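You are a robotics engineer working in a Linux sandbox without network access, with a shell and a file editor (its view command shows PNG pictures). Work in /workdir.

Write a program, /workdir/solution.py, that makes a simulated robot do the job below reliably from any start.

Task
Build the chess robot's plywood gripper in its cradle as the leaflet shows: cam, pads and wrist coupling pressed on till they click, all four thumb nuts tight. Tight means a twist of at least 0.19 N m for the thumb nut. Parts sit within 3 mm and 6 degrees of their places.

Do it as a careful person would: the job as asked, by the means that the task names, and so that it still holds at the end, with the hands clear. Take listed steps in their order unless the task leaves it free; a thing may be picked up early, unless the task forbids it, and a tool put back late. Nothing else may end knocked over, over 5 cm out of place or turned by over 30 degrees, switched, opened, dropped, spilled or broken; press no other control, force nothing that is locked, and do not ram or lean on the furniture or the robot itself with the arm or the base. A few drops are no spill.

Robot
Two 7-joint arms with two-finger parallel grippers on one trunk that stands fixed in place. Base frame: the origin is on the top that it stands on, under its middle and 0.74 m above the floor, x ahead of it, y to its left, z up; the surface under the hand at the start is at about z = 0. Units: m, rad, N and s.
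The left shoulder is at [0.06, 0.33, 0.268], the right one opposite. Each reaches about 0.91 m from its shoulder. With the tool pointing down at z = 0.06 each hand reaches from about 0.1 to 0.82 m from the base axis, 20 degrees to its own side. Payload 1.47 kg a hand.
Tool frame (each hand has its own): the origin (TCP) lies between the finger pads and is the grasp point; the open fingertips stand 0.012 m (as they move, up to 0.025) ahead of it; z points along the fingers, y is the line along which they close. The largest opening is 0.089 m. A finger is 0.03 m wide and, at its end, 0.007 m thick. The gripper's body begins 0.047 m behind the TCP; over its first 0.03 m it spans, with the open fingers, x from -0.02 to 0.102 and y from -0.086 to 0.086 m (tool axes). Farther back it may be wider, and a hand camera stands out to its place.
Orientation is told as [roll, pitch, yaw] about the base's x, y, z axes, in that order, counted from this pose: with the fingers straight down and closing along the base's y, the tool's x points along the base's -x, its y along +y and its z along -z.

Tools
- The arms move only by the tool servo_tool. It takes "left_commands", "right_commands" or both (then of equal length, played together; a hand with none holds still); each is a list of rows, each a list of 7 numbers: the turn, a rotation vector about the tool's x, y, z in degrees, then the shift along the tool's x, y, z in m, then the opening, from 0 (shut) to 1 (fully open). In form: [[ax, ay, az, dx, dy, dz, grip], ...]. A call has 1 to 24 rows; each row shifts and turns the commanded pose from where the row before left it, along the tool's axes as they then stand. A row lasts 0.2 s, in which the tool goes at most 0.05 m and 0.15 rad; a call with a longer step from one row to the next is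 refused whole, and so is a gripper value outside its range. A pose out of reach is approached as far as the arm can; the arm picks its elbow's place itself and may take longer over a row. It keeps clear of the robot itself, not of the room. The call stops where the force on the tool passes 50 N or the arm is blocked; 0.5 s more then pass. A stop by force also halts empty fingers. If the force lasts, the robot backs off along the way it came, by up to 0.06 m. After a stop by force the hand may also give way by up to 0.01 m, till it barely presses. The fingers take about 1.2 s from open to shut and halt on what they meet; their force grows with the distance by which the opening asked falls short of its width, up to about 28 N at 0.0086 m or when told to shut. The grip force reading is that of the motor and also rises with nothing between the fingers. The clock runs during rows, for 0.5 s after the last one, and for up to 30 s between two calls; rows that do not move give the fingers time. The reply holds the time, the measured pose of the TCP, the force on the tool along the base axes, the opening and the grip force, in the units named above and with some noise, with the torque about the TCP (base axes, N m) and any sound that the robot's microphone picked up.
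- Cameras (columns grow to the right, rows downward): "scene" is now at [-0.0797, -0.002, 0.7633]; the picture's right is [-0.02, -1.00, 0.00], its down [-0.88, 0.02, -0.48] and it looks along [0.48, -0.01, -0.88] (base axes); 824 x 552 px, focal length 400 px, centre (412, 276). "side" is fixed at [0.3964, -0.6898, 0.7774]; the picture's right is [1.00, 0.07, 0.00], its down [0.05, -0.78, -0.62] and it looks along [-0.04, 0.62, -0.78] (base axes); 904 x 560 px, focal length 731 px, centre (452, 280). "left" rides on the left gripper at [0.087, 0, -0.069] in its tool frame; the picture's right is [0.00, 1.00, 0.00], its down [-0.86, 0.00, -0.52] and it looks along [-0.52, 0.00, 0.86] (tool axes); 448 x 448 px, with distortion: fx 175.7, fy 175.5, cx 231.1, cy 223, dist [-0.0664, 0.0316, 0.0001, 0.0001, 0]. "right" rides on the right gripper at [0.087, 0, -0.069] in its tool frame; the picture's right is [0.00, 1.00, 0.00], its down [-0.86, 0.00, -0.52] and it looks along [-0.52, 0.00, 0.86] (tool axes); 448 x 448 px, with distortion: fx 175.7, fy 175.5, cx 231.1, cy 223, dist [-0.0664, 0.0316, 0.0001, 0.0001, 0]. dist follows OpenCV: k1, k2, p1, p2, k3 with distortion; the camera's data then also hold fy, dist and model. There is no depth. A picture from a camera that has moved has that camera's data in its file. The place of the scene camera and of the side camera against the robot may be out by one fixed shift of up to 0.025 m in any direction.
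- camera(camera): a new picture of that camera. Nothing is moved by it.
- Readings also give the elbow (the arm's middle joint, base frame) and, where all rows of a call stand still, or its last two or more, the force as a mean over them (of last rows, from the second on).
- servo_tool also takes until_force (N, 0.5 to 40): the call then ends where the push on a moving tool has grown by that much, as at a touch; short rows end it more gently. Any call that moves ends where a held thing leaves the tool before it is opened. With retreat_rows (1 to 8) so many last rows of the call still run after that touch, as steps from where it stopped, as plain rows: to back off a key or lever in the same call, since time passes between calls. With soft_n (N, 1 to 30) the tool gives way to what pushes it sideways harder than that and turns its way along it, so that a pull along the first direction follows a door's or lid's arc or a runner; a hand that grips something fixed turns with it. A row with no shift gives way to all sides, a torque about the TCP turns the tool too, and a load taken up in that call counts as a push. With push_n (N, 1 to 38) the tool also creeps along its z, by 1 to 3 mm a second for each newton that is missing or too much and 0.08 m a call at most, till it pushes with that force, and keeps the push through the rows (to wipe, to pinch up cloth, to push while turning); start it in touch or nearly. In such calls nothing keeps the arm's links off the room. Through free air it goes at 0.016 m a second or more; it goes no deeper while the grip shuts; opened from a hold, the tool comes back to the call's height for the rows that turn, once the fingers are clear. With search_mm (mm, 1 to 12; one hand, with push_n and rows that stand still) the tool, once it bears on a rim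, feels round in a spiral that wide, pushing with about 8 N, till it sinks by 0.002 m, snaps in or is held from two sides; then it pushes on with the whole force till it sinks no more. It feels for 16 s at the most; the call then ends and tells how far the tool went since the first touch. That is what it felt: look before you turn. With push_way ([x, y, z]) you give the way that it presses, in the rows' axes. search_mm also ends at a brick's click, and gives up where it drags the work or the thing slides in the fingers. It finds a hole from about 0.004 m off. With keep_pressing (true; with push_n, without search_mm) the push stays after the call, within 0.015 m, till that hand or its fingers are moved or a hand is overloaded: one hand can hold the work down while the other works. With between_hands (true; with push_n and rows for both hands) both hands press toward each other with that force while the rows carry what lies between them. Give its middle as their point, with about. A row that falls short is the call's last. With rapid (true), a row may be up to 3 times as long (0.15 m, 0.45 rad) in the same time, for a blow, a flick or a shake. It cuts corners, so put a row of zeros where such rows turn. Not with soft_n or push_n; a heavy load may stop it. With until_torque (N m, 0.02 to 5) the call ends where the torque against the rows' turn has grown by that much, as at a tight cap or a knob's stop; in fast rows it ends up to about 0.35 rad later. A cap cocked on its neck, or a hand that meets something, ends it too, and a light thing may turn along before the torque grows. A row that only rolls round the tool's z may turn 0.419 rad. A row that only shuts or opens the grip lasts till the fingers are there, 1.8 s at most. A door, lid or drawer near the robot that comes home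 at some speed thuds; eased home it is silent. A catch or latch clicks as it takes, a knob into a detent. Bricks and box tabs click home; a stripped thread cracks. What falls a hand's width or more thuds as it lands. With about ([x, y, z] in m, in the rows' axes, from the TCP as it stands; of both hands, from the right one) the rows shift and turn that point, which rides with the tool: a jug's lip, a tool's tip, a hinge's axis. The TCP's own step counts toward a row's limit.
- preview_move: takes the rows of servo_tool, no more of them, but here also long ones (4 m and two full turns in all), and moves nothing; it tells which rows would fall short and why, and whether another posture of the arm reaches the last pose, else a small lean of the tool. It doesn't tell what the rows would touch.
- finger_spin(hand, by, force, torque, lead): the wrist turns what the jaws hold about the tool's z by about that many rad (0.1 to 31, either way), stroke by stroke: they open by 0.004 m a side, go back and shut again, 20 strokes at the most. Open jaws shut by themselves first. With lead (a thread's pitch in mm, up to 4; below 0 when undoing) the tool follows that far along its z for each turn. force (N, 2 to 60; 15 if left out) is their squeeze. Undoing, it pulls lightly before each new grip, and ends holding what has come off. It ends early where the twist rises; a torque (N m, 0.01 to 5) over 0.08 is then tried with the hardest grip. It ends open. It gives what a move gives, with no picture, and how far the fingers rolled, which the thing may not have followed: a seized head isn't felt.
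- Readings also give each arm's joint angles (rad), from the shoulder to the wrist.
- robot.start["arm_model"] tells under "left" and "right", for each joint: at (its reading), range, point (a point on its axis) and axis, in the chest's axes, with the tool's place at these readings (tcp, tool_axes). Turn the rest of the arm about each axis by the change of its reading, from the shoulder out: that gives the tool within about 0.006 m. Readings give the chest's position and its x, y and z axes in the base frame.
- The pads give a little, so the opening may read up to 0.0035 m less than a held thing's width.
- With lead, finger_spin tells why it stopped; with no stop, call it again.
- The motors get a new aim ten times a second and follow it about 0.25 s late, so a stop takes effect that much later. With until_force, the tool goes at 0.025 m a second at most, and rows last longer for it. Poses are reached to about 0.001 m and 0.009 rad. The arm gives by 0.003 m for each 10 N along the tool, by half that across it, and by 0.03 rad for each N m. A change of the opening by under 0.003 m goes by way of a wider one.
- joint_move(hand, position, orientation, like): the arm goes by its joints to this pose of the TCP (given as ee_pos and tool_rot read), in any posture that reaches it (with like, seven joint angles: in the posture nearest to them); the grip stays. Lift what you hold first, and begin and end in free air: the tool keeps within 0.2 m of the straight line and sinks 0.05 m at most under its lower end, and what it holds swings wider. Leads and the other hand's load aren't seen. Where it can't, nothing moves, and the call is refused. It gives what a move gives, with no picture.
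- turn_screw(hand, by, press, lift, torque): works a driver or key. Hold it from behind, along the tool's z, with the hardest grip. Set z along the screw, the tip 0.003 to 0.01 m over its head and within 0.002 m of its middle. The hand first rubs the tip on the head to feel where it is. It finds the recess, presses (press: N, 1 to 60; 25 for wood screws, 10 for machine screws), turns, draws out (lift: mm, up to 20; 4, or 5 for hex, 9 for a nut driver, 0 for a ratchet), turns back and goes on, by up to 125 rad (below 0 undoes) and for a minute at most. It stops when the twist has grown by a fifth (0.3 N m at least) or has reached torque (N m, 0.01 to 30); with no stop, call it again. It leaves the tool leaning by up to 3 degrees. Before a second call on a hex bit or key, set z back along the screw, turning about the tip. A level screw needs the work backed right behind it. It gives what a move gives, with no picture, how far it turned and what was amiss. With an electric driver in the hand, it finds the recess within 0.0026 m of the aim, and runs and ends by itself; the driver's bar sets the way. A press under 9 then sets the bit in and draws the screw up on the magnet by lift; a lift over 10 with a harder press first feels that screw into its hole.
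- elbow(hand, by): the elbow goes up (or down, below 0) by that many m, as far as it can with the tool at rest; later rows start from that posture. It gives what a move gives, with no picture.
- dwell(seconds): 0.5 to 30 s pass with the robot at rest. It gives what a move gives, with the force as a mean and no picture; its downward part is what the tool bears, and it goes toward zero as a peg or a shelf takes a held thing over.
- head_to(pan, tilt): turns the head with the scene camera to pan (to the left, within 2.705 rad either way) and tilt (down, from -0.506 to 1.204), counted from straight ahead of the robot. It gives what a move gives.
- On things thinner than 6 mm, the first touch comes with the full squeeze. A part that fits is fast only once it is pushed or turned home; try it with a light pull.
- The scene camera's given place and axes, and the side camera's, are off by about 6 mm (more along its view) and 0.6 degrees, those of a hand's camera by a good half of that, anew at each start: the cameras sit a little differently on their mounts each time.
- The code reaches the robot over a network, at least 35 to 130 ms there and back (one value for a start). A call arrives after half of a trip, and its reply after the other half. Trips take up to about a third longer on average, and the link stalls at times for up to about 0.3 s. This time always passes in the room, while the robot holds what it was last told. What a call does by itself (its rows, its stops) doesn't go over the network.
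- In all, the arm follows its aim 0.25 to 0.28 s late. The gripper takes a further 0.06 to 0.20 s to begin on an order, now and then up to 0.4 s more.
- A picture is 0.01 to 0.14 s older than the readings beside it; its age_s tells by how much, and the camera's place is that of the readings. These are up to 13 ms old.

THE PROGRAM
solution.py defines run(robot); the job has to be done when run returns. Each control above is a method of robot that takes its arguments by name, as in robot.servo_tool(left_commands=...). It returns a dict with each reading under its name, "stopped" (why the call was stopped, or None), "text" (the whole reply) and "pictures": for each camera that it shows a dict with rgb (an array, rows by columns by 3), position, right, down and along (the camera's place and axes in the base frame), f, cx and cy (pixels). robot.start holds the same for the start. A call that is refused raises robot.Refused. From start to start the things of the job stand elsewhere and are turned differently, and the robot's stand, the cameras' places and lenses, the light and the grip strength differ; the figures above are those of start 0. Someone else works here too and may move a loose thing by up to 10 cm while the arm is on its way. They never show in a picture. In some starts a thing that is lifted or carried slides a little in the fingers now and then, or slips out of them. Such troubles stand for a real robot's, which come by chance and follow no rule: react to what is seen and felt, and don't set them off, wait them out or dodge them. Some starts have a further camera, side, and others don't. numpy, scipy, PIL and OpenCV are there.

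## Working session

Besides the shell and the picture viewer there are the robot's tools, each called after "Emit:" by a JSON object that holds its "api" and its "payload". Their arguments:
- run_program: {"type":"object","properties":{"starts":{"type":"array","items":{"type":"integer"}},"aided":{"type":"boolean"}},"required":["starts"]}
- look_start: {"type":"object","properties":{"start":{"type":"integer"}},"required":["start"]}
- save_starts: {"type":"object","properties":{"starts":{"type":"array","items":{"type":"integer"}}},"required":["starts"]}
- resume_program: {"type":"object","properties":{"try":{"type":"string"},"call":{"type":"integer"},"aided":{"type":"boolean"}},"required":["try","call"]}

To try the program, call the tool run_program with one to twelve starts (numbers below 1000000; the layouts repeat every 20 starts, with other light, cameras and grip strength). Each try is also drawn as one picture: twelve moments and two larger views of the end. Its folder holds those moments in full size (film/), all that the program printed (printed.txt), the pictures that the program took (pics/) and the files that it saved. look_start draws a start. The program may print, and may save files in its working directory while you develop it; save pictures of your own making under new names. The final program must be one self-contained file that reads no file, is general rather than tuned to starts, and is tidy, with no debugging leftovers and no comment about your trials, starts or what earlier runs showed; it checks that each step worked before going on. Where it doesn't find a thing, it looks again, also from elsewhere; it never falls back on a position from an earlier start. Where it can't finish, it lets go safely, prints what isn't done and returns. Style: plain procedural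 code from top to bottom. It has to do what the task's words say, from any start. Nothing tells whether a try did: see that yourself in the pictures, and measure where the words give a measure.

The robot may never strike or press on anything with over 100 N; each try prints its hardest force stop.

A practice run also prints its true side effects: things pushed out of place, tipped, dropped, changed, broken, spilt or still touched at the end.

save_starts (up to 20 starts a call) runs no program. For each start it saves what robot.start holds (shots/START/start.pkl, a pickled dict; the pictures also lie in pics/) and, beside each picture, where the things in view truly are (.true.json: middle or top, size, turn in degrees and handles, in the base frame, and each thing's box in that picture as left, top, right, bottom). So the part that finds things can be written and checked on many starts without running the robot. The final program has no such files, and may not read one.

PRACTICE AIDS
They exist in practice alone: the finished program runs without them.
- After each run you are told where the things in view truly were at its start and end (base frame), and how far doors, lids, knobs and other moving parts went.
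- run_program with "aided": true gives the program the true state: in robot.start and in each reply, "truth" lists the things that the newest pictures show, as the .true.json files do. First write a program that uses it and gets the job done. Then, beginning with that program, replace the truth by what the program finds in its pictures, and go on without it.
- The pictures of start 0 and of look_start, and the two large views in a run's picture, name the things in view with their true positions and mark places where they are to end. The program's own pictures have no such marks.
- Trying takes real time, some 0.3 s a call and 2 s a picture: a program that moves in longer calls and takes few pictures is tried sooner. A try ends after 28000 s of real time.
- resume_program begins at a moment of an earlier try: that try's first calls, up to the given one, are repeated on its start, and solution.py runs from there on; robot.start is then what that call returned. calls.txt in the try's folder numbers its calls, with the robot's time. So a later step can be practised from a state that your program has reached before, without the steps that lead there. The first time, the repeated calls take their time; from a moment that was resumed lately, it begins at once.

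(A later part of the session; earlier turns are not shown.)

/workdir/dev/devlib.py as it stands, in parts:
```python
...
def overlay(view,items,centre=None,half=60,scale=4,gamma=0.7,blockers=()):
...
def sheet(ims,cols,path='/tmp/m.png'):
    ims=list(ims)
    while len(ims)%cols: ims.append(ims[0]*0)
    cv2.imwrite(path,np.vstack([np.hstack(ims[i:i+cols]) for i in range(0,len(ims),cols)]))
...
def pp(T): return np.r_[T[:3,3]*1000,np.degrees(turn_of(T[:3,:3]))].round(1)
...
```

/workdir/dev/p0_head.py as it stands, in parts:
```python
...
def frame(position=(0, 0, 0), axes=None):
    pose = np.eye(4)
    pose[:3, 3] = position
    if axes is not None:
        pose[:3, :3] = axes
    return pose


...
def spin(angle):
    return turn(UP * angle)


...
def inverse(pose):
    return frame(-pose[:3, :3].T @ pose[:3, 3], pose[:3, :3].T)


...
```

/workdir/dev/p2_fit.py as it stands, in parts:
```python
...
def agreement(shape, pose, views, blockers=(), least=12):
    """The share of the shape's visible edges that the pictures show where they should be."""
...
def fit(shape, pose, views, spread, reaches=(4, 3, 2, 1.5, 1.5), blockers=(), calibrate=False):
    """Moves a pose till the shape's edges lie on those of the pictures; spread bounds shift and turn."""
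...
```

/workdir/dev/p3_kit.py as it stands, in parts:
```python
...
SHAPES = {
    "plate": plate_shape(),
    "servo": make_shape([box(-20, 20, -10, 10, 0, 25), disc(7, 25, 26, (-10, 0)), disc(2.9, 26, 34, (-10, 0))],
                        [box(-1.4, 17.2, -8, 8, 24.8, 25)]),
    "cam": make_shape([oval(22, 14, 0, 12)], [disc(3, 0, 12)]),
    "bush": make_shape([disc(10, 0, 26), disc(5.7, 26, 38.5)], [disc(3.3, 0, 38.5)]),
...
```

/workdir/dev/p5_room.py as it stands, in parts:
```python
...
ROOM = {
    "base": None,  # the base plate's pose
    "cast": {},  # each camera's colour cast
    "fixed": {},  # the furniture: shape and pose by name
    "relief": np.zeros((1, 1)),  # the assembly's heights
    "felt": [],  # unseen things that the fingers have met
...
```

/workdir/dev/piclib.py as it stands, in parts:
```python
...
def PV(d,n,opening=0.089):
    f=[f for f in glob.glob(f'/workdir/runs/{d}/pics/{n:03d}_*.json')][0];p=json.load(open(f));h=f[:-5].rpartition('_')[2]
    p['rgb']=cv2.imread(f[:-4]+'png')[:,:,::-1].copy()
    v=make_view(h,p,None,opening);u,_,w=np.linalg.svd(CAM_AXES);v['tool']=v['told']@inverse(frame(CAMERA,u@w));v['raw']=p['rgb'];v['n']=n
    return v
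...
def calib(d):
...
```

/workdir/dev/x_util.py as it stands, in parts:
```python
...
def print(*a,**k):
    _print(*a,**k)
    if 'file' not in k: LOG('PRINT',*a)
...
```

```bash
cd /workdir/dev; cat p6_travel.py; cat piclib.py t84.py; ls ../runs | tail -30; ls ../runs/036_start208 ../runs/036_start208/film
```

```text
# ---------------------------------------------------------------- free space and travel

TRAVEL_HEIGHT = 0.2
TABLE = make_shape([box(-300, 900, -900, 900, -90, 0)], step=0.3)
WALLS = make_shape([box(-900, 600, 570, 900, -90, 1200), box(330, 600, -900, 900, -90, 1200)], step=0.3)
TRAYS = make_shape([box(-215, 215, -700, -416, -14, 15), box(-210, 210, -700, -460, 15, 35)], step=0.01)
TRAY_RIM = make_shape([box(-212, 212, -423, -418, -14, 14)]
                      + [box(x - 9, x + 9, -700, -418, -14, 14) for x in (-203, 3, 203)], step=0.01)
LEAFLET = make_shape([prism([(-3, 0), (131, 285), (200, 285), (200, 0)], -223, 223)], step=0.02)
PEGS = make_shape([disc(3, 0, 9, (-85, -120 - 58 * number)) for number in range(4)]
                  + [disc(3, 0, 6, at) for at in itertools.product((-27, 63), (-130, -220))])
LETTERING = make_shape([box(-191, -177, 236, 343, -1, 0)], step=0.01)
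TRUNK = make_shape([box(-150, 112, -45, 45, 0, 70)] + [solid for y in (330, -330) for solid in (
    disc(68, 0, 190, (60, y)), oval(78, 122, 190, 350, (60, y)))], step=0.03)


def obstacles(without=None, ground=True):
    """Shapes and poses of all that stands about but one thing, with or without table and mat."""
    fixed = [entry for name, entry in ROOM["fixed"].items() if ground or name not in ("table", "mat")]
    return fixed + ROOM["felt"] + [(SHAPES[thing["kind"]], thing["pose"]) for thing in THINGS if thing is not without]


def is_clear(shape, pose, margin, without=None):
    return all(gap_between(shape, pose, *obstacle) >= margin for obstacle in obstacles(without))


def arm_room(hand, joints):
    """How far elbow and forearm keep off walls, leaflet and table, beyond what they need."""
    _, points, axes = forward(hand, joints)
    links = np.array([points[3] + 0.11 * axes[3], points[3] - 0.11 * axes[3], points[4]])
    gaps = [depth_outside(shape["solids"], apply(inverse(pose), links)).min()
            for shape, pose in (ROOM["fixed"]["walls"], ROOM["fixed"]["leaflet"])]
    return min(min(gaps) - 0.085, links[:, 2].min() - 0.14)


def line_between(start, end):
    count = int(np.linalg.norm(end[:3, 3] - start[:3, 3]) / 0.06) + 1
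    vector = turn_of(start[:3, :3].T @ end[:3, :3])
    return [frame(start[:3, 3] + share * (end[:3, 3] - start[:3, 3]), start[:3, :3] @ turn(share * vector))
            for share in np.arange(1, count + 1) / count]


def out_of_reach(hand, tool):
    """Notes a pose that a hand does not get to, so that it is not tried again."""
    ROOM["barred"].append((hand, tool))
    return Trouble(f"the {hand} hand does not get there")


def posture(hand, poses):
    """Joint angles at the first pose from which the arm passes through the others with room, or None."""
    for (other, tool), pose in itertools.product(ROOM["barred"], poses):
        if other == hand and gap(tool, pose) < 0.02 and np.abs(tool - pose).max() < 0.5:
            return None
    line = [poses[0]] + [pose for pair in zip(poses, poses[1:]) for pose in line_between(*pair)]
    for swivel in (0, 0.3, -0.3, 0.6, -0.6, 0.9, -0.9):
        chain = [None]
        for pose in line:
            chain.append(solve_joints(hand, pose, swivel, chain[-1]))
            if chain[-1] is None or arm_room(hand, chain[-1]) < 0:
                break
        else:
            return chain[1]
    return None


def station_over(tool):
    """A pose at travel height, well off the arms' columns, from which the tool is reached in a line."""
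    station = raised(tool, max(0, TRAVEL_HEIGHT - tool[2, 3]))
    for hand in HANDS:
        outward = (station[:3, 3] - shoulder(hand)) * [1, 1, 0]
        station = shifted(station, unit(outward) * max(0, 0.25 - np.linalg.norm(outward)))
    return station


def path_room(hand, corners):
    """The least room of arm and hand along straight joint moves, beyond what they need."""
    moving, least = [(hand_at(reading(hand, "opening")), frame())], 1.0
    if ARM["held"] and ARM["held"]["hand"] == hand:
        moving.append((SHAPES[ARM["held"]["thing"]["kind"]], ARM["held"]["in tool"]))
    for start, end in zip(corners, corners[1:]):
        for share in np.linspace(0, 1, int(np.abs(end - start).max() / 0.25) + 3)[1:-1]:
            joints = start + share * (end - start)
            tool = forward(hand, joints)[0]
            gaps = [gap_between(shape, tool @ offset, *ROOM["fixed"][name])
                    for shape, offset in moving for name in ("walls", "leaflet", "trunk")]
            least = min(least, arm_room(hand, joints), min(gaps) - 0.01, tool[2, 3] - TRAVEL_HEIGHT + 0.035)
    return least


def joint_line(hand, goal, target):
    """Goes to the goal's joint angles in pieces so short that the arm keeps to the straight joint path."""
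    start = reading(hand, "joint angles")
    upright = min(start[3], goal[3]) < 1.6 and min(start[1], goal[1]) < -0.7
    count = int(np.abs(goal - start)[:6].max() / (0.35 if upright else 1.0)) + 1
    for piece in range(1, count + 1):
        joints = start + (goal - start) * piece / count
        move_joints(hand, target if piece == count and target is not None else forward(hand, joints)[0], joints)


def travel(hand, goal, target=None):
    """Takes the arm to these joint angles: directly, over the middle, or with the elbow first swung inward."""
    middle = frame([0.34, SIDE[hand] * 0.16, 0.33], tool_axes(-SIDE[hand] * 2.5))
    hub = max((solve_joints(hand, middle, swivel) for swivel in (0, 0.3, 0.6)),
              key=lambda joints: min(arm_room(hand, joints), 0))
    here = reading(hand, "joint angles")
    routes = [[goal], [np.r_[hub[:6], (here[6] + goal[6]) / 2], goal],
              [np.r_[hub[:6], here[6]], np.r_[hub[:6], goal[6]], goal]]
    if path_room(hand, [here, goal]) < 0:
        routes += [[here + [-0.6, 0, 0.6, 0, 0, 0, 0], *route] for route in routes if arm_room(hand, here) < 0]
        routes.sort(key=lambda route: -min(path_room(hand, [here, *route]), 0))
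    for route in routes:
        try:
            for joints in route:
                joint_line(hand, joints, target if joints is goal else None)
            return True
        except ARM["robot"].Refused:
            continue
    return False


def rise(hand):
    """Lifts the tool to travel height."""
    for _ in range(3):
        station = station_over(tool_pose(hand))
        if gap(station, tool_pose(hand)) < 5 * MM or move(hand, station):
            return
        check_hold()
    raise Trouble(f"the {hand} hand is stuck")


def stow(hand):
    """Raises an arm over its own column, out of the other's way."""
    if hand in ARM["at work"]:
        postures = [np.array([outward, -0.9, 0, 1.4, 0, 1.5, 0]) for outward in (0, -0.15, -0.3)]
        goal = max(postures, key=lambda joints: min(arm_room(hand, joints), 0))
        rise(hand)
        for _ in range(2):
            if np.abs(reading(hand, "joint angles") - goal).max() > 0.2 and not travel(hand, goal):
                raise Trouble(f"the {hand} arm does not get out of the way")
        ARM["at work"].remove(hand)


def go_to(hand, tool, then=(), opening=None):
    """Brings the tool to a pose from above, in a posture that also suits the poses that follow."""
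    station = station_over(tool)
    joints = posture(hand, [station, tool, *then])
    if joints is None:
        raise Trouble(f"the {hand} arm does not reach")
    stow(HANDS[1 - HANDS.index(hand)])
    ARM["at work"].add(hand)
    rise(hand)
    if opening is not None and abs(opening - ARM["grip"][hand] * WIDEST) > MM:
        set_opening(hand, opening)
    if travel(hand, joints, station) and not np.allclose(station, tool):
        move(hand, tool, 0.025, rest=1, within=3.5 * MM)
    check_hold()
    if gap(tool_pose(hand), tool) > 6 * MM:
        raise out_of_reach(hand, tool)


def can_go(hand, tool, opening, margin=0.01, then=()):
    shape = hand_at(opening)
    poses = [station_over(tool), tool]
    return posture(hand, [*poses, *then]) is not None and all(is_clear(shape, pose, margin) for pose in poses)


def viewpoint(target, distance, yaw, lean, row):
    """The tool pose that shows the target in the middle column of the picture, at this row."""
    axes = tool_axes(yaw, lean)
    angle = np.radians(31.15) - np.arctan((223 - row) / 175.5)
    return frame(target - axes @ (CAMERA + distance * np.array([-np.sin(angle), 0, np.cos(angle)])), axes)


def views_from(hand, tools):
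    """Pictures from these poses, each drawn toward the middle as far as need be."""
    views = []
    for tool in tools:
        inward = np.array([0.38, 0, 0.25]) - tool[:3, 3]
        for nearer in (shifted(tool, inward * share) for share in (0, 0.06, 0.12, 0.2, 0.3)):
            if can_go(hand, nearer, WIDEST):
                try:
                    go_to(hand, nearer, opening=WIDEST)
                except Trouble as trouble:
                    print(f"Looking from elsewhere, as {trouble}.")
                    continue
                views.append(take_view(hand))
                break
    return views


def place_room(base):
    """Sets the zones to keep off about the base plate's pose."""
    ROOM["base"] = base
    THINGS[:] = [{"kind": "plate", "pose": base, "seat": base, "step": 0, "sure": 1.0}]
    ROOM["fixed"].update(table=(TABLE, frame()), mat=(MAT, base), cradle=(CRADLE, base), trays=(TRAYS, base),
                         pegs=(PEGS, base), trunk=(TRUNK, frame()), walls=(WALLS, base))


def place_leaflet(foot):
    ROOM["fixed"]["leaflet"] = (LEAFLET, foot @ frame(axes=turn([np.pi / 2, 0, 0])))


def survey_views(hand, shift=0.0):
    """Pictures of this hand's half of the table, from both sides."""
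    side, base = SIDE[hand], ROOM["base"]
    spots = [(30, 110, 90), (30, 240, 90), (30, 370, 90), (-120, 370, 90), (-140, 240, 90), (-150, 110, 90),
             (-120, 190, 10), (-100, 330, 35), (20, 360, 180), (-130, 120, 180), (-150, 90, -90), (-110, 330, -90),
             (30, 330, -90)]
    return views_from(hand, [frame(apply(base, [x * MM + shift, (side * y + 15) * MM + shift, 0.165]),
                                   tool_axes(np.radians(side * yaw), 0.1)) for x, y, yaw in spots])


def calibration_views(hand):
    target = apply(ROOM["base"], [-0.01, 0, 0.026])
    return views_from(hand, [viewpoint(target, 0.22, np.radians(SIDE[hand] * yaw), np.radians(lean), row)
                             for yaw, lean, row in ((10, -10, 120), (270, -25, 170), (180, 5, 110), (90, -35, 150))])


def find_mat():
    """Looks down from high up, keeping well off the wall, till the mat with the cradle is found."""
    ROOM["fixed"].update(trunk=(TRUNK, frame()), walls=(WALLS, frame([0.4, -0.09, 0])))
    place_leaflet(frame([0.5, 0, 0]))
    views = []
    for x, height in ((0.38, 0.33), (0.32, 0.4), (0.44, 0.4)):
        views += views_from("right", [frame([x, y, height], tool_axes(-0.3)) for y in (-0.14, 0.1)])
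        base = find_base(views)
        if base is not None:
            return base
    raise Trouble("the mat with the cradle is not to be seen")


exec(open('/workdir/dev/devlib.py').read())
import json
CAM_AXES=np.array([[0,1,0],[-0.856,0,-0.517],[-0.517,0,0.856]]).T
def calls(d): return {int(l.split()[0]):(float(l.split()[1]),l.split()[3]) for l in open(f'/workdir/runs/{d}/calls.txt')}
def pics(d): return sorted((int(os.path.basename(f).split('_')[0]),os.path.basename(f)[:-5].split('_')[1]) for f in glob.glob(f'/workdir/runs/{d}/pics/*.json') if 'true' not in f and not os.path.basename(f).startswith('000'))
def PV(d,n,opening=0.089):
    f=[f for f in glob.glob(f'/workdir/runs/{d}/pics/{n:03d}_*.json')][0];p=json.load(open(f));h=f[:-5].rpartition('_')[2]
    p['rgb']=cv2.imread(f[:-4]+'png')[:,:,::-1].copy()
    v=make_view(h,p,None,opening);u,_,w=np.linalg.svd(CAM_AXES);v['tool']=v['told']@inverse(frame(CAMERA,u@w));v['raw']=p['rgb'];v['n']=n
    return v
def listing(d,t0=0,t1=1e9):
    C=calls(d)
    K=[k for k in C if C[k][1]=='camera'];assert len(K)==len(pics(d)),(len(K),len(pics(d)))
    for (n,h),k in zip(pics(d),K):
        if t0<=C[k][0]<=t1:
            v=PV(d,n);T=v['tool'];print(n,'call',k,C[k][0],h,(T[:3,3]*1000).round(1),'yaw',round(np.degrees(wrap(heading(T[:3,1])-np.pi/2))),'lean',round(np.degrees(np.arccos(-T[2,2]))))
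def calib(d):
    P=pics(d);V=[PV(d,n) for n,h in P[:45]]
    rough=find_base([v for v in V[:2]]);rest=V[2:]
    for h in HANDS:
        W=[v for v in rest if v['hand']==h];close=W[:4];wide=W[4:17]
        b=calibrate(close+wide[:6:5],rough);place_room(b);learn_colours(h,wide);rough=b
    place_leaflet(ROOM['base']@frame([0.11,0,-MAT_TOP]));print('base',pp(b),{h:(MOUNT[h]*1000).round(1) for h in HANDS})
    return V
exec(open('/workdir/dev/piclib.py').read())
d=sys.argv[1];t0,t1=map(float,sys.argv[2:4]);listing(d,t0,t1);C=calls(d)
print(' '.join('%d:%.1f%s'%(n,C[n][0],C[n][1][0]) for n in C if t0<=C[n][0]<=t1))
034_start62
034_start65
034_start66
034_start73
034_start74
034_start76
035_start104
035_start118
035_start119
035_start60
035_start67
035_start69
035_start70
035_start71
035_start75
035_start77
035_start83
035_start94
036_start200
036_start201
036_start202
036_start203
036_start204
036_start205
036_start206
036_start207
036_start208
036_start209
036_start210
036_start211
../runs/036_start208:
calls.txt
film
film.png
pics
printed.txt
solution.py

../runs/036_start208/film:
00_0s.png
01_47s.png
02_91s.png
03_163s.png
04_284s.png
05_452s.png
06_653s.png
07_807s.png
08_1008s.png
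09_1312s.png
10_1615s.png
11_1906s.png
```

```bash
cd /workdir/runs; cat 036_start208/printed.txt; echo ----; cat 036_start205/printed.txt; echo ---; cat 036_start206/printed.txt; cd ../dev; python t84.py 036_start208 0 2000 | head -120 | cut -c1-300
```

```text
The servo is on.
The cam is on, with a click.
The bush is on.
The bush is on.
The left finger is on.
The right finger is on.
The collar is on.
The collar is on.
The pad is on, with a click.
The pad is on, with a click.
The spacer is on.
The spacer is on.
The spacer is on.
Trying again, as the spacer has slipped out.
The spacer is on.
The cover is on.
The nut is on.
The nut took four pulls of 0.31 N m or more.
The nut is on.
The nut took four pulls of 0.24 N m or more.
The nut is on.
The nut took four pulls of 0.26 N m or more.
The nut is on.
The nut took four pulls of 0.34 N m or more.
The coupling is on, with a click.
The gripper is built, but its fingers may not be straight.
----
The servo is on.
The cam is on, with a click.
The bush is on.
The bush is on.
The left finger is on.
Trying again, as the fingers met something on their way down.
The right finger is on.
The collar is on.
The collar is on.
The pad is on, with a click.
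The pad is on, with a click.
The spacer is on.
The spacer is on.
The spacer is on.
The spacer is on.
The cover is on.
The nut is on.
The nut took four pulls of 0.24 N m or more.
The nut is on.
The nut took four pulls of 0.27 N m or more.
The nut is on.
The nut took four pulls of 0.26 N m or more.
The nut is on.
The nut is on.
The nut took four pulls of 0.27 N m or more.
The coupling is on, with a click.
The gripper is built.
---
Trying again, as the left arm was stopped on its way.
Trying again, as the servo does not come up.
Trying again, as the servo does not come up.
Trying again, as the servo does not come up.
Trying again, as the servo does not come up.
Trying again, as the servo does not come up.
Trying again, as the servo does not come up.
The servo is on.
The cam is on, with a click.
The bush is on.
The bush is on.
The left finger is on.
The right finger is on.
The collar is on.
Trying again, as no collar is to be found.
The collar is on.
The pad is on, with a click.
The pad is on, with a click.
The spacer is on.
The spacer is on.
The spacer is on.
The spacer is on.
The cover is on.
The nut is on.
The nut took four pulls of 0.24 N m or more.
The nut is on.
The nut took four pulls of 0.28 N m or more.
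The nut is on.
The nut took four pulls of 0.22 N m or more.
The nut is on.
The nut took four pulls of 0.27 N m or more.
The coupling is on, with a click.
The gripper is built.
7 call 6 9.7 right [ 380.1 -139.5  329.2] yaw -17 lean 0
10 call 8 12.4 right [380.   99.4 329. ] yaw -17 lean 0
12 call 10 15.5 right [463.6 -23.6 203.3] yaw -10 lean 10
16 call 13 22.3 right [408.2 -46.  182.7] yaw 90 lean 25
21 call 17 26.4 right [300.7 -14.1 181.3] yaw 180 lean 5
26 call 21 31.5 right [406.9  25.5 192.8] yaw -90 lean 35
30 call 25 35.6 right [ 446.2 -108.5  178.5] yaw -90 lean 6
35 call 29 40.8 right [ 447.  -239.8  179.4] yaw -90 lean 6
40 call 33 44.4 right [ 445.2 -370.   177.9] yaw -90 lean 6
45 call 37 48.2 right [ 296.2 -369.8  177.4] yaw -90 lean 6
50 call 41 52.3 right [ 278.  -237.2  179.3] yaw -90 lean 6
54 call 45 56.1 right [ 265.  -111.1  179.5] yaw -90 lean 6
59 call 49 61.3 right [ 297.4 -189.9  180.2] yaw -10 lean 6
64 call 53 65.1 right [ 317.5 -329.4  178.3] yaw -35 lean 6
69 call 57 71.3 right [ 436.1 -359.8  179.8] yaw -180 lean 6
74 call 61 75.5 right [ 287.2 -120.2  179.8] yaw 180 lean 6
79 call 65 80.7 right [266.2 -88.4 180.1] yaw 90 lean 6
83 call 69 84.8 right [ 307.2 -329.2  177.8] yaw 90 lean 6
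88 call 73 88.8 right [ 444.9 -328.3  178.7] yaw 90 lean 6
100 call 82 103.3 left [465.9 -12.3 204. ] yaw 10 lean 10
104 call 85 110.1 left [409.1   8.8 183.7] yaw -90 lean 25
108 call 89 114.2 left [304.4 -23.1 182.5] yaw -180 lean 5
114 call 94 120.1 left [410.1 -63.1 194.1] yaw 90 lean 35
120 call 99 125.3 left [450.2 101.5 181.1] yaw 90 lean 5
125 call 103 130.4 left [450.4 232.3 178.4] yaw 90 lean 6
129 call 107 135.6 left [449.4 364.  180.8] yaw 90 lean 6
134 call 111 139.4 left [300.3 362.4 177. ] yaw 90 lean 6
138 call 115 143.0 left [279.9 234.7 177.8] yaw 90 lean 6
143 call 119 146.8 left [270.8 103.6 178.8] yaw 90 lean 6
147 call 123 151.9 left [300.8 183.4 178.6] yaw 10 lean 6
152 call 127 156.9 left [320.1 324.4 180.6] yaw 35 lean 6
156 call 131 163.0 left [439.8 352.5 181. ] yaw 180 lean 6
161 call 135 167.1 left [289.4 112.4 181.2] yaw 180 lean 6
166 call 139 172.4 left [269.6  82.6 179.2] yaw -90 lean 6
171 call 144 178.2 left [310.1 322.2 181.6] yaw -90 lean 6
176 call 148 183.6 left [449.9 321.4 179.7] yaw -90 lean 6
182 call 153 224.2 left [498.4 395.9  84. ] yaw 33 lean 0
191 call 161 236.2 left [439.1 -21.9  71.6] yaw 0 lean 0
199 call 168 245.1 left [443.7 -22.  108.2] yaw 0 lean 0
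206 call 174 253.0 left [343.1  93.2  89.1] yaw 63 lean 0
214 call 182 265.1 left [440.1 -20.4  90.6] yaw 0 lean 0
222 call 189 274.4 left [439.1 -22.4 116.3] yaw 0 lean 0
227 call 193 285.7 left [420.6 347.8 103.1] yaw -15 lean 0
236 call 201 302.4 left [398.9   2.  120.5] yaw -15 lean 0
243 call 207 318.9 left [399.1   1.1 113.2] yaw -16 lean 2
248 call 212 331.5 left [357.1 409.3  88.5] yaw 0 lean 0
258 call 221 348.6 left [400.9 -45.3 116. ] yaw 15 lean 0
265 call 227 358.3 left [398.4 -43.9 112.6] yaw 15 lean 0
271 call 233 367.5 left [282.6 218.9  88.1] yaw -169 lean 0
280 call 241 380.9 left [399.6   1.8 102.5] yaw 162 lean 0
293 call 253 395.3 left [400.1   2.8 124.1] yaw 161 lean 0
298 call 258 402.4 left [165.4 -74.4  73.4] yaw 85 lean 0
308 call 267 416.1 left [399.9 -46.3 104. ] yaw 0 lean 0
317 call 276 428.8 left [403.  -47.8 122.7] yaw 0 lean 0
332 call 290 474.3 right [234.5 331.4  91.3] yaw 60 lean 16
351 call 307 511.0 right [ 380.1 -302.3  127.4] yaw 0 lean 12
355 call 311 520.2 right [ 387.5 -314.1  126.3] yaw 75 lean 12
359 call 315 524.9 right [ 327.3 -261.2  141.3] yaw 145 lean 0
364 call 319 530.2 right [ 399.9 -297.2  124.2] yaw -145 lean 12
368 call 323 535.5 right [ 386.3 -291.5  122.7] yaw -70 lean 12
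374 call 329 546.4 right [458.8 121.3  86.6] yaw 0 lean 0
383 call 337 558.8 right [401.2   3.2 102.3] yaw -15 lean 0
389 call 343 568.8 right [397.6  -1.4 136. ] yaw -15 lean 0
395 call 349 582.2 right [ 391.4 -304.4   87.5] yaw 15 lean 0
405 call 358 595.8 right [400.6 -46.7 104.6] yaw 60 lean 0
411 call 364 610.5 right [399.  -44.6 135.7] yaw 60 lean 1
423 call 375 629.6 left [516.  264.9  90.2] yaw 15 lean 0
431 call 383 641.1 left [302.8   0.9 109.3] yaw -15 lean 0
438 call 390 651.1 left [301.7  -0.7 131.5] yaw -15 lean 0
452 call 403 674.8 right [197.3  99.2 125.2] yaw 0 lean 12
456 call 407 683.7 right [217.1  83.8 131.1] yaw 75 lean 12
462 call 412 689.5 right [145.5 145.7 140.1] yaw 145 lean 0
466 call 416 695.1 right [217.2 103.9 124.5] yaw -145 lean 12
470 call 420 700.1 right [202.8 107.9 124.6] yaw -70 lean 12
475 call 425 710.7 right [196.7  94.7  75.3] yaw 20 lean 0
496 call 445 742.4 right [ 378.5 -304.9  131.6] yaw 0 lean 12
500 call 449 751.2 right [ 385.8 -313.8  131.6] yaw 75 lean 12
504 call 453 755.9 right [ 325.9 -259.5  149.5] yaw 145 lean 0
508 call 457 761.2 right [ 397.1 -296.8  131.4] yaw -145 lean 12
513 call 461 766.4 right [ 385.4 -291.8  133.5] yaw -70 lean 12
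518 call 466 775.3 right [ 391.5 -304.6   86.5] yaw -15 lean 0
527 call 475 787.4 right [301.5 -45.7 108.8] yaw 0 lean 0
534 call 482 800.8 right [301.9 -47.  132.6] yaw 0 lean 0
540 call 487 807.0 right [373.5 -23.9 158.6] yaw 0 lean 0
545 call 492 815.3 right [235.3 -41.1 125.4] yaw 1 lean 0
553 call 500 827.3 right [463.7  24.7 161.6] yaw -120 lean 0
559 call 506 845.6 right [463.5  20.8 134.1] yaw -120 lean 1
566 call 512 856.1 right [ 396.6 -356.6  125.1] yaw 0 lean 0
575 call 521 869.9 right [463.3 -66.6 163.5] yaw 135 lean 0
581 call 527 880.9 right [464.4 -68.6 134.3] yaw 135 lean 0
586 call 532 891.9 right [ 313.3 -103.8  125.7] yaw 0 lean 0
595 call 540 903.5 right [375.8  21.4 162.5] yaw -45 lean 0
601 call 546 926.0 right [376.9  20.  132.9] yaw -45 lean 1
607 call 551 966.0 right [ 262.2 -345.2   97.3] yaw 60 lean 16
618 call 562 987.8 right [ 312.  -260.8  158.9] yaw 0 lean 12
622 call 566 996.4 right [ 302.6 -335.3  136.2] yaw 75 lean 12
626 call 570 1001.8 right [ 240.4 -280.6  150.4] yaw 145 lean 0
631 call 574 1008.2 right [ 312.9 -321.6  135.1] yaw -145 lean 12
635 call 578 1013.3 right [ 300.  -315.7  136.2] yaw -70 lean 12
640 call 583 1027.3 right [ 305.4 -338.4  125.4] yaw 0 lean 0
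649 call 592 1044.1 right [373.7 -67.4 165.2] yaw 15 lean 0
655 call 598 1055.1 right [375.3 -69.9 135.5] yaw 16 lean 0
661 call 603 1062.3 right [ 439.5 -199.    95.9] yaw -45 lean 0
669 call 611 1074.5 right [420.3 -20.1 130.2] yaw -45 lean 0
675 call 617 1082.8 right [420.1 -24.1 151.3] yaw -45 lean 0
686 call 628 1104.9 left [ 173.5 -219.9   74.9] yaw -60 lean 0
694 call 636 1116.2 left [463.3  23.4 128.4] yaw 0 lean 0
701 call 642 1123.8 left [462.7  22.8 159.9] yaw -1 lean 0
754 call 694 1217.5 left [465.5  21.5 157.3] yaw -167 lean 0
766 call 706 1240.8 right [ 456.2 -366.3   88.1] yaw 15 lean 0
775 call 714 1256.9 right [465.2 -68.8 127.6] yaw -15 lean 0
782 call 721 1268.7 right [466.5 -68.2 158.6] yaw -15 lean 1
835 call 773 1359.9 right [465.3 -65.3 152.5] yaw -94 lean 0
840 call 778 1368.0 right [ 314.4 -157.4   87.5] yaw 0 lean 0
848 call 786 1380.8 right [375.1  24.8 127.4] yaw -30 lean 0
855 call 792 1405.2 right [376.7  23.9 152.2] yaw -30 lean 1
908 call 844 1496.1 right [377.7  23.5 156.4] yaw -77 lean 0
920 call 856 1520.9 left [ 199.7 -273.7   73.8] yaw 180 lean 0
938 call 873 1551.6 left [357.8 176.1 126.5] yaw 0 lean 12
942 call 877 1557.4 left [368.  166.  124.7] yaw 75 lean 12Traceback (most recent call last):
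  File "/workdir/dev/t84.py", line 3, in <module>
    print(' '.join('%d:%.1f%s'%(n,C[n][0],C[n][1][0]) for n in C if t0<=C[n][0]<=t1))
    ~~~~~^^^^^^^^^^^^^^^^^^^^^^^^^^^^^^^^^^^^^^^^^^^^^^^^^^^^^^^^^^^^^^^^^^^^^^^^^^^^
BrokenPipeError: [Errno 32] Broken pipe
Exception ignored on flushing sys.stdout:
BrokenPipeError: [Errno 32] Broken pipe
```

View /workdir/runs/036_start208/film.png

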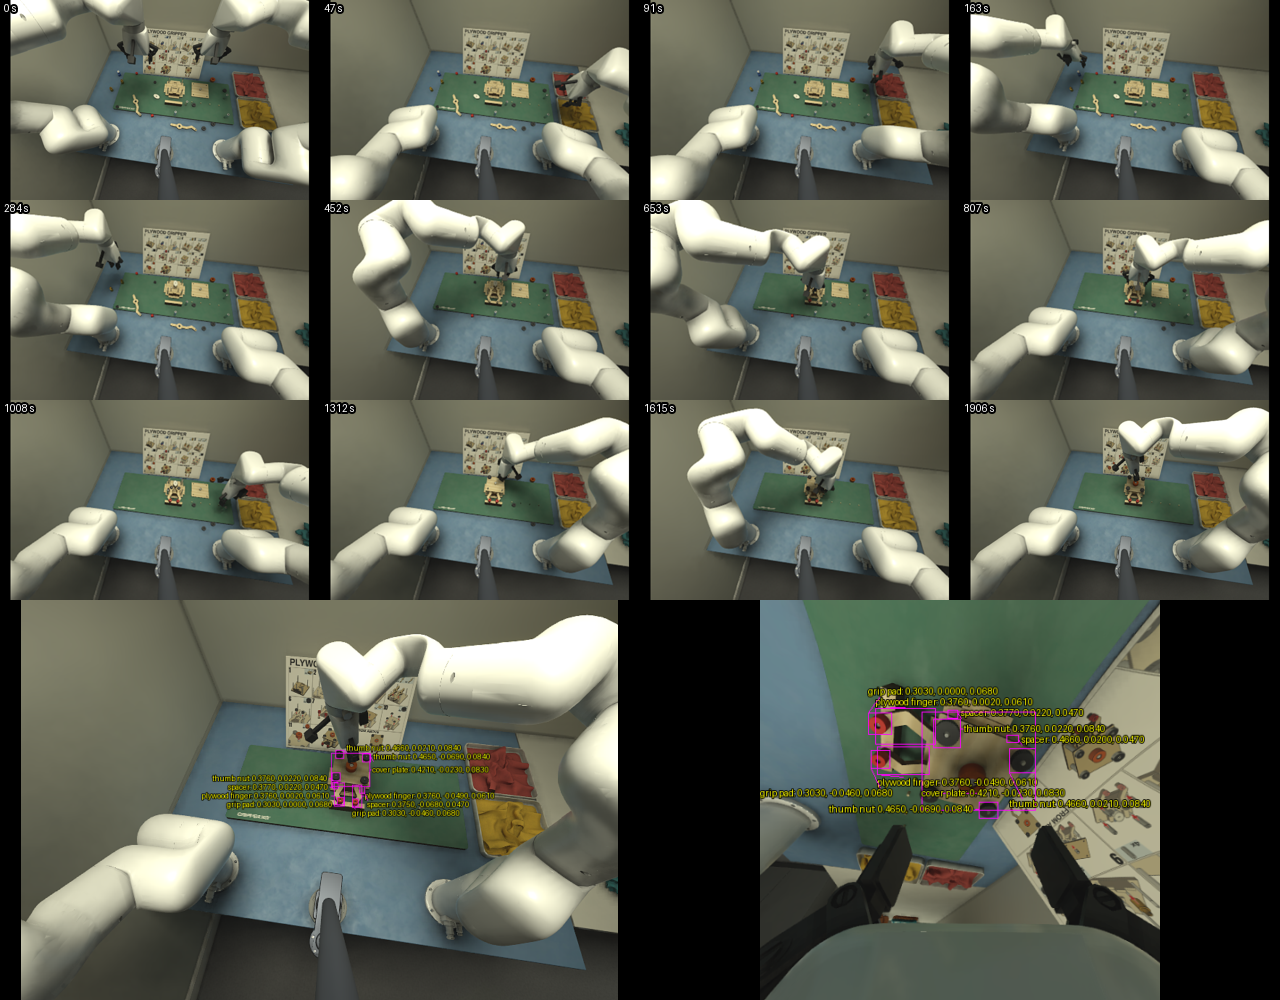

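```bash
cd /workdir/dev; cat devlib.py; cat p2_fit.py | sed -n 1,135p; grep -n "def refit" -A22 p7_find.py
```

```text
import pickle,glob,os,sys
for f in sorted(glob.glob('/workdir/dev/p[0-9]*.py')): exec(compile(open(f).read(),f,'exec'))
np.set_printoptions(precision=4,suppress=True,linewidth=200)
R0=np.diag([-1.,1,-1])
def loadview(f):
    r=pickle.load(open(f,'rb'));(h,p),=r['pictures'].items();s=r['state']
    v=make_view(h,p,frame(s[h+'_ee_pos'],Rotation.from_euler('xyz',s[h+'_tool_rot']).as_matrix()@R0),s[h+'_opening']);v['raw']=p['rgb'];v['truth']=r.get('truth');v['name']=os.path.basename(f)[:-4];return v
def overlay(view,items,centre=None,half=60,scale=4,gamma=0.7,blockers=()):
    c=project(view,np.array(centre if centre is not None else items[0][1][:3,3]))
    n=int(2*half*scale);A=np.array([[-scale,0,n/2+scale*c[0]],[0,-scale,n/2+scale*c[1]]],float)
    a=cv2.warpAffine(view.get('raw',view['rgb']),A,(n,n),flags=cv2.INTER_CUBIC)[:,:,::-1]
    a=np.ascontiguousarray((255*(np.clip(a,0,255)/255)**gamma).astype(np.uint8))
    for shape,pose in items:
        i=visible_edges(shape,pose,view,blockers)
        for u in project(view,apply(pose,shape['point'][i]))@A[:,:2].T+A[:,2]:
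            if np.abs(u).max()<1e4: cv2.circle(a,(int(round(u[0])),int(round(u[1]))),1 if scale>2.5 else 0,(255,0,255),-1)
    return a
def sheet(ims,cols,path='/tmp/m.png'):
    ims=list(ims)
    while len(ims)%cols: ims.append(ims[0]*0)
    cv2.imwrite(path,np.vstack([np.hstack(ims[i:i+cols]) for i in range(0,len(ims),cols)]))
def fit_params(build,par,groups,spread,reaches=(4,3,3,2,2,1.5,1.5,1.5,1.5),calibrate=False,psd=2.0):
    """groups: list of [pose, views]; fits named params + poses."""
    names=list(par);x=np.array([par[n] for n in names],float)+1e-3*np.sin(np.arange(len(names))+1);x0=x.copy();n=len(x);G=len(groups)
    sp=np.r_[[psd]*n,np.tile(spread,G),[5e-3 if calibrate else 1e-9]*3,[0.01 if calibrate else 1e-9]*3];ch=np.zeros(len(sp))
    for reach in reaches:
        sh=build(dict(zip(names,x)));D=[]
        for k in range(n):
            y=x.copy();y[k]+=1e-5;D.append((build(dict(zip(names,y)))['point']-sh['point'])/1e-5)
        D=np.array(D);J=[];O=[];W=[]
        for g,(pose,views) in enumerate(groups):
            for v in views:
                i=visible_edges(sh,pose,v)
                if not len(i): continue
                r,o,w=edge_equations(sh,pose,v,i,reach);j=np.zeros((len(i),len(sp)))
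                j[:,:n]=np.sum((D[:,i]@pose[:3,:3].T)*r[:,:3],2).T;j[:,n+6*g:n+6*g+6]=r[:,:6];j[:,-6:]=r[:,6:]
                J.append(j);O.append(o);W.append(w)
        s=robust_step(np.vstack(J),np.concatenate(O),np.concatenate(W),reach,sp,ch);ch+=s;x+=s[:n]
        for g in range(G):
            d=s[n+6*g:n+6*g+6];p=groups[g][0];groups[g][0]=frame(p[:3,3]+d[:3],turn(d[3:])@p[:3,:3])
        MOUNT[groups[0][1][0]['hand']]+=s[-6:]
    par=dict(zip(names,x));sh=build(par)
    print({k:round(float(v),2) for k,v in par.items()})
    for pose,views in groups: print('  pose',pose[:3,3]*1000,np.degrees(turn_of(pose[:3,:3])),'agree',round(agreement(sh,pose,views),3))
    return sh,par
import json
def truth_of(s):
    th={}
    for c in ['scene','side','left','right']:
        f=f'/workdir/shots/{s%20}/pics/000_{c}.true.json'
        if os.path.exists(f):
            for t in json.load(open(f))['things']: th[(t['name'],tuple(t['centre']))]=t
    return list(th.values())
def survey_dir(s): return [d for d in sorted(glob.glob(f'/workdir/runs/02[345]_start{s}')) if os.path.exists(d+'/survey.pk')][-1]
STARTS=[20,21,22,23,24,25,6,27,28,29,30,31,32,33,34,35,37,18,39]
def load_survey(s):
    d=survey_dir(s);o=pickle.load(open(d+'/survey.pk','rb'));V=[];cal=d+'/cal2.pk';C={}
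    if os.path.exists(cal): C=pickle.load(open(cal,'rb'))
    for h in HANDS:
        c,v=[[loadview(d+'/v%03d.pkl'%n) for n in ns] for ns in o[h][2:]]
        if h not in C:
            b=calibrate(c+[v[0],v[5]],o['rough']);C[h]=(b,MOUNT[h].copy());pickle.dump(C,open(cal,'wb'));print(s,h,b[:2,3],round(agreement(BASE,b,c),2))
        MOUNT[h][:]=C[h][1];place_room(C[h][0]);learn_colours(h,v);V+=c+v
    T={}
    for v in V:
        for t in v['truth'] or []: T[(t['name'],tuple(np.round(t['centre'],2)))]=t
    return V,list(T.values())
def pp(T): return np.r_[T[:3,3]*1000,np.degrees(turn_of(T[:3,:3]))].round(1)
def LOG(*a): print(*a)
def DEBUG(*a): pass
def load_state(d,tag):
    o=pickle.load(open(f'/workdir/runs/{d}/state_{tag}.pk','rb'));THINGS[:]=o['THINGS'];ROOM.update(o['ROOM']);ARM.update(o['ARM'])
    for h in HANDS: MOUNT[h][:]=o['MOUNT'][h]
    class Rb: start=o['start']
    ARM['robot']=Rb;ARM['reading']=Rb.start;return o
def LV(d,n):
    v=loadview(f'/workdir/runs/{d}/v{n:03d}.pkl');v['n']=n;return v
PAL=np.array([(60,60,60),(0,128,255),(0,0,255),(0,255,255),(255,0,0),(100,170,200),(255,0,255),(255,255,255),(0,90,0)],np.uint8)
def colour_crop(v,p,half=45,scale=3.4):
    w=dict(v);w['raw']=PAL[v['colours']][...,::-1].copy();return overlay(w,[],centre=p,half=half,scale=scale,gamma=1)
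# ---------------------------------------------------------------- cameras and edge fitting

MOUNT = {hand: np.zeros(6) for hand in HANDS}  # each camera's shift and turn on its mount


def make_view(hand, picture, tool, opening):
    axes = np.stack([picture["right"], picture["down"], picture["along"]], 1)
    left, _, right = np.linalg.svd(axes)
    return {"hand": hand, "told": frame(picture["position"], left @ right), "tool": tool, "opening": opening,
            "focal": np.array([picture["f"], picture["fy"]]), "centre": np.array([picture["cx"], picture["cy"]]),
            "dist": picture["dist"], "rgb": cv2.GaussianBlur(picture["rgb"].astype(np.float32), (0, 0), 0.6)}


def camera_pose(view):
    mount = MOUNT[view["hand"]]
    return view["told"] @ frame(mount[:3], turn(mount[3:]))


def project(view, points):
    local = apply(inverse(camera_pose(view)), points)
    flat = local[..., :2] / np.maximum(local[..., 2:], 1e-3)
    square = np.minimum(dot(flat, flat), 9)[..., None]
    return flat * (1 + view["dist"][0] * square + view["dist"][1] * square ** 2) * view["focal"] + view["centre"]


def sample(image, pixels):
    """The image's values at an array of fractional pixels; zero outside it."""
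    flat = pixels.reshape(-1, 2).astype(np.float32)
    count = len(flat)
    rows = np.resize(flat, (count // 1024 + 1, 1024, 2))
    values = cv2.remap(image, rows, None, cv2.INTER_LINEAR).reshape((-1,) + image.shape[2:])[:count]
    return values.reshape(pixels.shape[:-1] + image.shape[2:])


def in_sight(view, points, blockers=()):
    """Which points lie in the picture, hidden neither by the gripper nor by the (solids, pose) blockers."""
    pixels = project(view, points)
    seen = np.all((pixels > 5) & (pixels < np.array(view["rgb"].shape[1::-1]) - 6), 1)
    eye = camera_pose(view)[:3, 3]
    for solids, pose in [(finger_outlines(round(view["opening"] / MM)), view["tool"]), *blockers]:
        back = inverse(pose)
        seen[seen] = ~hidden(solids, apply(back, points[seen]), apply(back, eye))
    return seen


def facing_edges(shape, pose, view):
    sight = unit(apply(inverse(pose), camera_pose(view)[:3, 3]) - shape["point"])
    first, second = dot(sight, shape["first"]), dot(sight, shape["second"])
    return np.flatnonzero(np.where(shape["outline_only"], first * second < 0, np.maximum(first, second) > 0.08))


def visible_edges(shape, pose, view, blockers=()):
    index = facing_edges(shape, pose, view)
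    return index[in_sight(view, apply(pose, shape["point"][index]), [(shape["solids"], pose), *blockers])]


def edge_pixels(shape, pose, view, index):
    """Edge points in the base frame, their pixels, their normals in the picture, and their weights."""
    points = apply(pose, shape["point"][index])
    pixels = project(view, points)
    along = project(view, points + MM * shape["along"][index] @ pose[:3, :3].T) - pixels
    weight = np.minimum(np.linalg.norm(along, axis=1), 1)
    return points, pixels, unit(along)[:, ::-1] * [1, -1], weight


def find_edges(view, pixels, normals, reach):
    """Offset along each normal to the likeliest edge within reach pixels, and its clearness (0 to 1)."""
    steps = np.arange(-np.ceil(reach) - 1, np.ceil(reach) + 1.1, 0.5)
    line = pixels[:, None] + steps[:, None] * normals[:, None]
    side = normals[:, None, ::-1] * [0.8, -0.8]
    profile = (sample(view["rgb"], line + side) + sample(view["rgb"], line - side)) / 2
    change = profile[:, 2:] - profile[:, :-2]
    slope = np.sqrt(dot(change, change))
    contrast = slope[:, 1:-1] / (2.0 + profile[:, 2:-2] @ np.full(3, 0.035 / 3))
    before, peak, after = slope[:, :-2], slope[:, 1:-1], slope[:, 2:]
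    offsets = steps[2:-2] + 0.25 * np.clip((after - before) / np.maximum(2 * peak - before - after, 1e-6), -1, 1)
    clearness = np.where((peak >= before) & (peak > after), contrast ** 2 / (1 + contrast ** 2), 0)
    best = np.argmax(clearness * np.exp(-(offsets / reach) ** 2), 1)
    rows = np.arange(len(pixels))
    return offsets[rows, best], clearness[rows, best]


def edge_equations(shape, pose, view, index, reach):
    """Linear equations (rates, offsets, weights) in the shape's shift and turn and then in the mount's."""
    points, pixels, normals, weight = edge_pixels(shape, pose, view, index)
    offsets, clearness = find_edges(view, pixels, normals, reach)
    moved = project(view, points + 1e-5 * np.eye(3)[:, None])
    rate = dot(moved - pixels, normals).T / 1e-5
    camera = camera_pose(view)
    rates = np.c_[rate, np.cross(points - pose[:3, 3], rate), -rate @ camera[:3, :3],
                  -np.cross(points - camera[:3, 3], rate) @ camera[:3, :3]]
    return rates, offsets, weight * clearness ** 2


def robust_step(rates, offsets, weights, reach, spread, so_far):
    """Least squares that ignores stray edges and keeps the whole change within about the spread."""
    step = np.zeros(rates.shape[1])
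    for scale in (reach, reach / 2, reach / 3):
        weighted = rates.T * (weights / (1 + ((offsets - rates @ step) / scale) ** 2) ** 2) / reach
        step = np.linalg.solve(weighted @ rates + np.diag(1 / spread ** 2), weighted @ offsets - so_far / spread ** 2)
    return step


def agreement(shape, pose, views, blockers=(), least=12):
    """The share of the shape's visible edges that the pictures show where they should be."""
    found, total = 0.0, 0.0
    for view in views:
        index = visible_edges(shape, pose, view, blockers)
        if len(index):
            _, pixels, normals, weight = edge_pixels(shape, pose, view, index)
            offsets, clearness = find_edges(view, pixels, normals, 1.5)
            found += np.sum(weight * clearness * np.exp(-(offsets / 0.9) ** 2))
            total += weight.sum()
    return found / max(total, least)


def fit(shape, pose, views, spread, reaches=(4, 3, 2, 1.5, 1.5), blockers=(), calibrate=False):
    """Moves a pose till the shape's edges lie on those of the pictures; spread bounds shift and turn."""
    spread = np.r_[spread, [5 * MM, 5 * MM, 8 * MM], [0.01] * 3] if calibrate else np.array(spread, float)
    change = np.zeros(len(spread))
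    for number, reach in enumerate(reaches):
        if number % 2 == 0:
            visible = [(view, visible_edges(shape, pose, view, blockers)) for view in views]
        equations = [edge_equations(shape, pose, view, index, reach) for view, index in visible if len(index)]
        if not equations:
            break
        rates, offsets, weights = (np.concatenate(column) for column in zip(*equations))
        step = robust_step(rates[:, :len(spread)], offsets, weights, reach, spread, change)
        change += step
        pose = frame(pose[:3, 3] + step[:3], turn(step[3:6]) @ pose[:3, :3])
        if calibrate:
            MOUNT[views[0]["hand"]] += step[6:]
    return pose


337:def refit(thing, views, spread, offsets=(np.eye(4),)):
338-    """Fits a known thing again from its pose and from these offsets to it; tells how well the best fit agrees."""
339-    shape, blockers = SHAPES[thing["kind"]], blockers_near(middle_of(thing), thing)
340-    poses = [fit(shape, thing["pose"] @ offset, views, spread, blockers=blockers) for offset in offsets]
341-    scores = [agreement(shape, pose, views, blockers) for pose in poses]
342-    LOG("refit", thing["kind"], pp(inverse(thing["pose"]) @ poses[np.argmax(scores)]), round(agreement(shape, thing["pose"], views, blockers), 2), round(max(scores), 2), [view.get("n") for view in views[:1]])
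343-    thing["pose"] = poses[np.argmax(scores)]
344-    return max(scores)
345-
346-
```

```bash
cd /workdir/dev; cat p3_kit.py
```

```text
# ---------------------------------------------------------------- the kit, in mm

MAT_TOP = 14 * MM
STUDS = [(45, 45), (45, -45), (-45, 45), (-45, -45)]
PIVOTS = [(-20, 24), (-20, -24)]
SHAFT = (20, 0)
FINGER_TIP = (-98, 0)


def plate_shape():
    solids = [box(-58, 58, -58, 58, 0, 9), box(-56, -47, -36, 36, 9, 35), box(-56, -47, -11, 11, 35, 44),
              box(4, 9.3, -16, 16, 9, 15), box(50.7, 56, -16, 16, 9, 15),
              box(9.3, 50.7, 10.7, 16, 9, 15), box(9.3, 50.7, -16, -10.7, 9, 15)]
    solids += [disc(3, 9, 78, at) for at in STUDS] + [disc(3, 9, 56, at) for at in PIVOTS]
    return make_shape(solids, step=4 * MM)


def cradle_shape():
    solids = [box(-125, -109, -55, 55, 0, 35)]
    for side in (1, -1):
        solids += [box(58.9 * side, 70.7 * side, -35, 35, 0, 7), box(-35, 35, 58.9 * side, 70.7 * side, 0, 7)]
    return make_shape(solids, step=4 * MM)


def finger_shape(side):
    spine = [(48, 0), (-44, 0), (-72, 13 * side), FINGER_TIP]
    solids = [disc(17, 0, 12), disc(3, 12, 22.5, FINGER_TIP)] + [disc(7, 0, 12, at) for at in spine]
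    solids += [bar(start, end, 14.1, 0, 12) for start, end in zip(spine, spine[1:])]
    return make_shape(solids, [disc(6.1, 0, 12)], step=3 * MM)


def ring_shape(radius, height, bore):
    return make_shape([disc(radius, 0, height)], [disc(bore, 0, height)])


SHAPES = {
    "plate": plate_shape(),
    "servo": make_shape([box(-20, 20, -10, 10, 0, 25), disc(7, 25, 26, (-10, 0)), disc(2.9, 26, 34, (-10, 0))],
                        [box(-1.4, 17.2, -8, 8, 24.8, 25)]),
    "cam": make_shape([oval(22, 14, 0, 12)], [disc(3, 0, 12)]),
    "bush": make_shape([disc(10, 0, 26), disc(5.7, 26, 38.5)], [disc(3.3, 0, 38.5)]),
    "left finger": finger_shape(1),
    "right finger": finger_shape(-1),
    "collar": ring_shape(10, 9, 3.5),
    "pad": ring_shape(9, 14, 3.1),
    "spacer": ring_shape(6.9, 49, 3.4),
    "cover": make_shape([box(-58, 58, -58, 58, 0, 6), disc(7, 6, 22.5)], [disc(3.6, 0, 6, at) for at in STUDS], 3 * MM),
    "nut": make_shape([disc(7, 0, 4), disc(12.8, 4, 13)], [disc(3.1, 0, 13)]),
    "coupling": ring_shape(18, 18, 7),
}
CRADLE = cradle_shape()
BASE = make_shape(SHAPES["plate"]["solids"] + CRADLE["solids"], step=4 * MM)


def tip_reach(opening):
    """How far the fingertips stand ahead of the tool's point."""
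    return np.interp(opening, [0, 0.02, 0.04, 0.06, 0.075, 0.089], [24.6, 25, 24.2, 21.5, 17.8, 12.4]) * MM


@functools.cache
def hand_shape(opening_mm):
    """Fingers, body, camera and wrist, the last three with room to spare."""
    half, tip = opening_mm / 2, tip_reach(opening_mm * MM) / MM
    solids = [box(-26, 36, -55, 55, -75, -43), box(-41, 41, -57, 57, -150, -75), box(30, 109, -29, 29, -117, -50),
              prism(polygon(56, 8), -300, -150)]
    for side in (1, -1):
        for width, thick, low, high in ((15, 7, 0, 17), (16, 13, 17, 42), (16, 21, 42, 50), (16, 29, 50, 58),
                                        (16, 38, 58, 66), (14, min(52, 90 - half), 66, 105)):
            solids.append(box(-width, width, half * side, (half + thick) * side, tip - high, tip - low))
    return make_shape(solids, step=8 * MM)


def hand_at(opening):
    return hand_shape(round(float(opening) / MM))


@functools.cache
def finger_outlines(opening_mm):
    """The gripper as its camera sees it, a little enlarged."""
    half, tip = opening_mm / 2, tip_reach(opening_mm * MM) / MM
    solids = [box(-40, 40, -70, 70, -200, -42)]
    for side in (1, -1):
        for thick, low, high in ((8.5, -1, 15), (15, 15, 38), (26, 38, 50), (45, 50, 105)):
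            solids.append(box(-17, 17, (half - 0.7) * side, (half + thick) * side, tip - high, tip - low))
    return solids
```

```bash
cd /workdir/dev; cat > t85.py <<'E'
exec(open('/workdir/dev/piclib.py').read())
d=sys.argv[1];calib(d);b=ROOM['base'];ims=[]
for n in map(int,sys.argv[2:]):
    v=PV(d,n,0.035);seat=b@frame([0.02,0,0.0355]);sh=SHAPES['cam']
    ps=[fit(sh,seat@frame(axes=spin(a)),[v],[0.6e-3,0.6e-3,1e-4,1e-5,1e-5,0.05]) for a in (0,.07,-.07)]
    sc=[agreement(sh,p,[v]) for p in ps];p=ps[np.argmax(sc)];print(n,pp(inverse(seat)@p),np.round(sc,2))
    ims.append(overlay(v,[(sh,seat)],half=50,scale=3.2))
sheet(ims,4)
E
OMP_NUM_THREADS=1 python t85.py 036_start208 222 236 243 258 265 280 293 308 317 389 411 540
```

```text
base [420.1 -22.6  14.   -0.    0.    0. ] {'right': array([-2.8,  4.4,  3.5,  3.5, -5.2, -6.4]), 'left': array([-0.2, -0.3,  3.8, -1.8,  1.5,  2.2])}
222 [-0.  -0.6  0.   0.  -0.   6.1] [0.72 0.77 0.61]
236 [-0.   0.2 -0.  -0.  -0.   4.1] [0.23 0.25 0.21]
243 [ 0.  -0.2  0.   0.   0.   4.5] [0.74 0.8  0.6 ]
258 [-0.1  0.  -0.  -0.  -0.   4.6] [0.17 0.21 0.18]
265 [-0.1 -0.2 -0.  -0.  -0.   5.7] [0.56 0.64 0.44]
280 [-0.4 -0.8  0.  -0.  -0.   7. ] [0.69 0.79 0.36]
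293 [-0.1 -0.6  0.  -0.  -0.   6.6] [0.69 0.76 0.49]
308 [-0.1  0.2 -0.  -0.  -0.  -3.5] [0.37 0.38 0.4 ]
317 [-0.3  0.2 -0.  -0.  -0.   4.9] [0.5  0.61 0.39]
389 [ 0.3 -0.4  0.   0.   0.   4.6] [0.51 0.59 0.48]
411 [-0.   0.   0.   0.  -0.   4.4] [0.4  0.41 0.31]
540 [ 0.3 -0.2  0.  -0.  -0.   5.5] [0.58 0.67 0.45]
```

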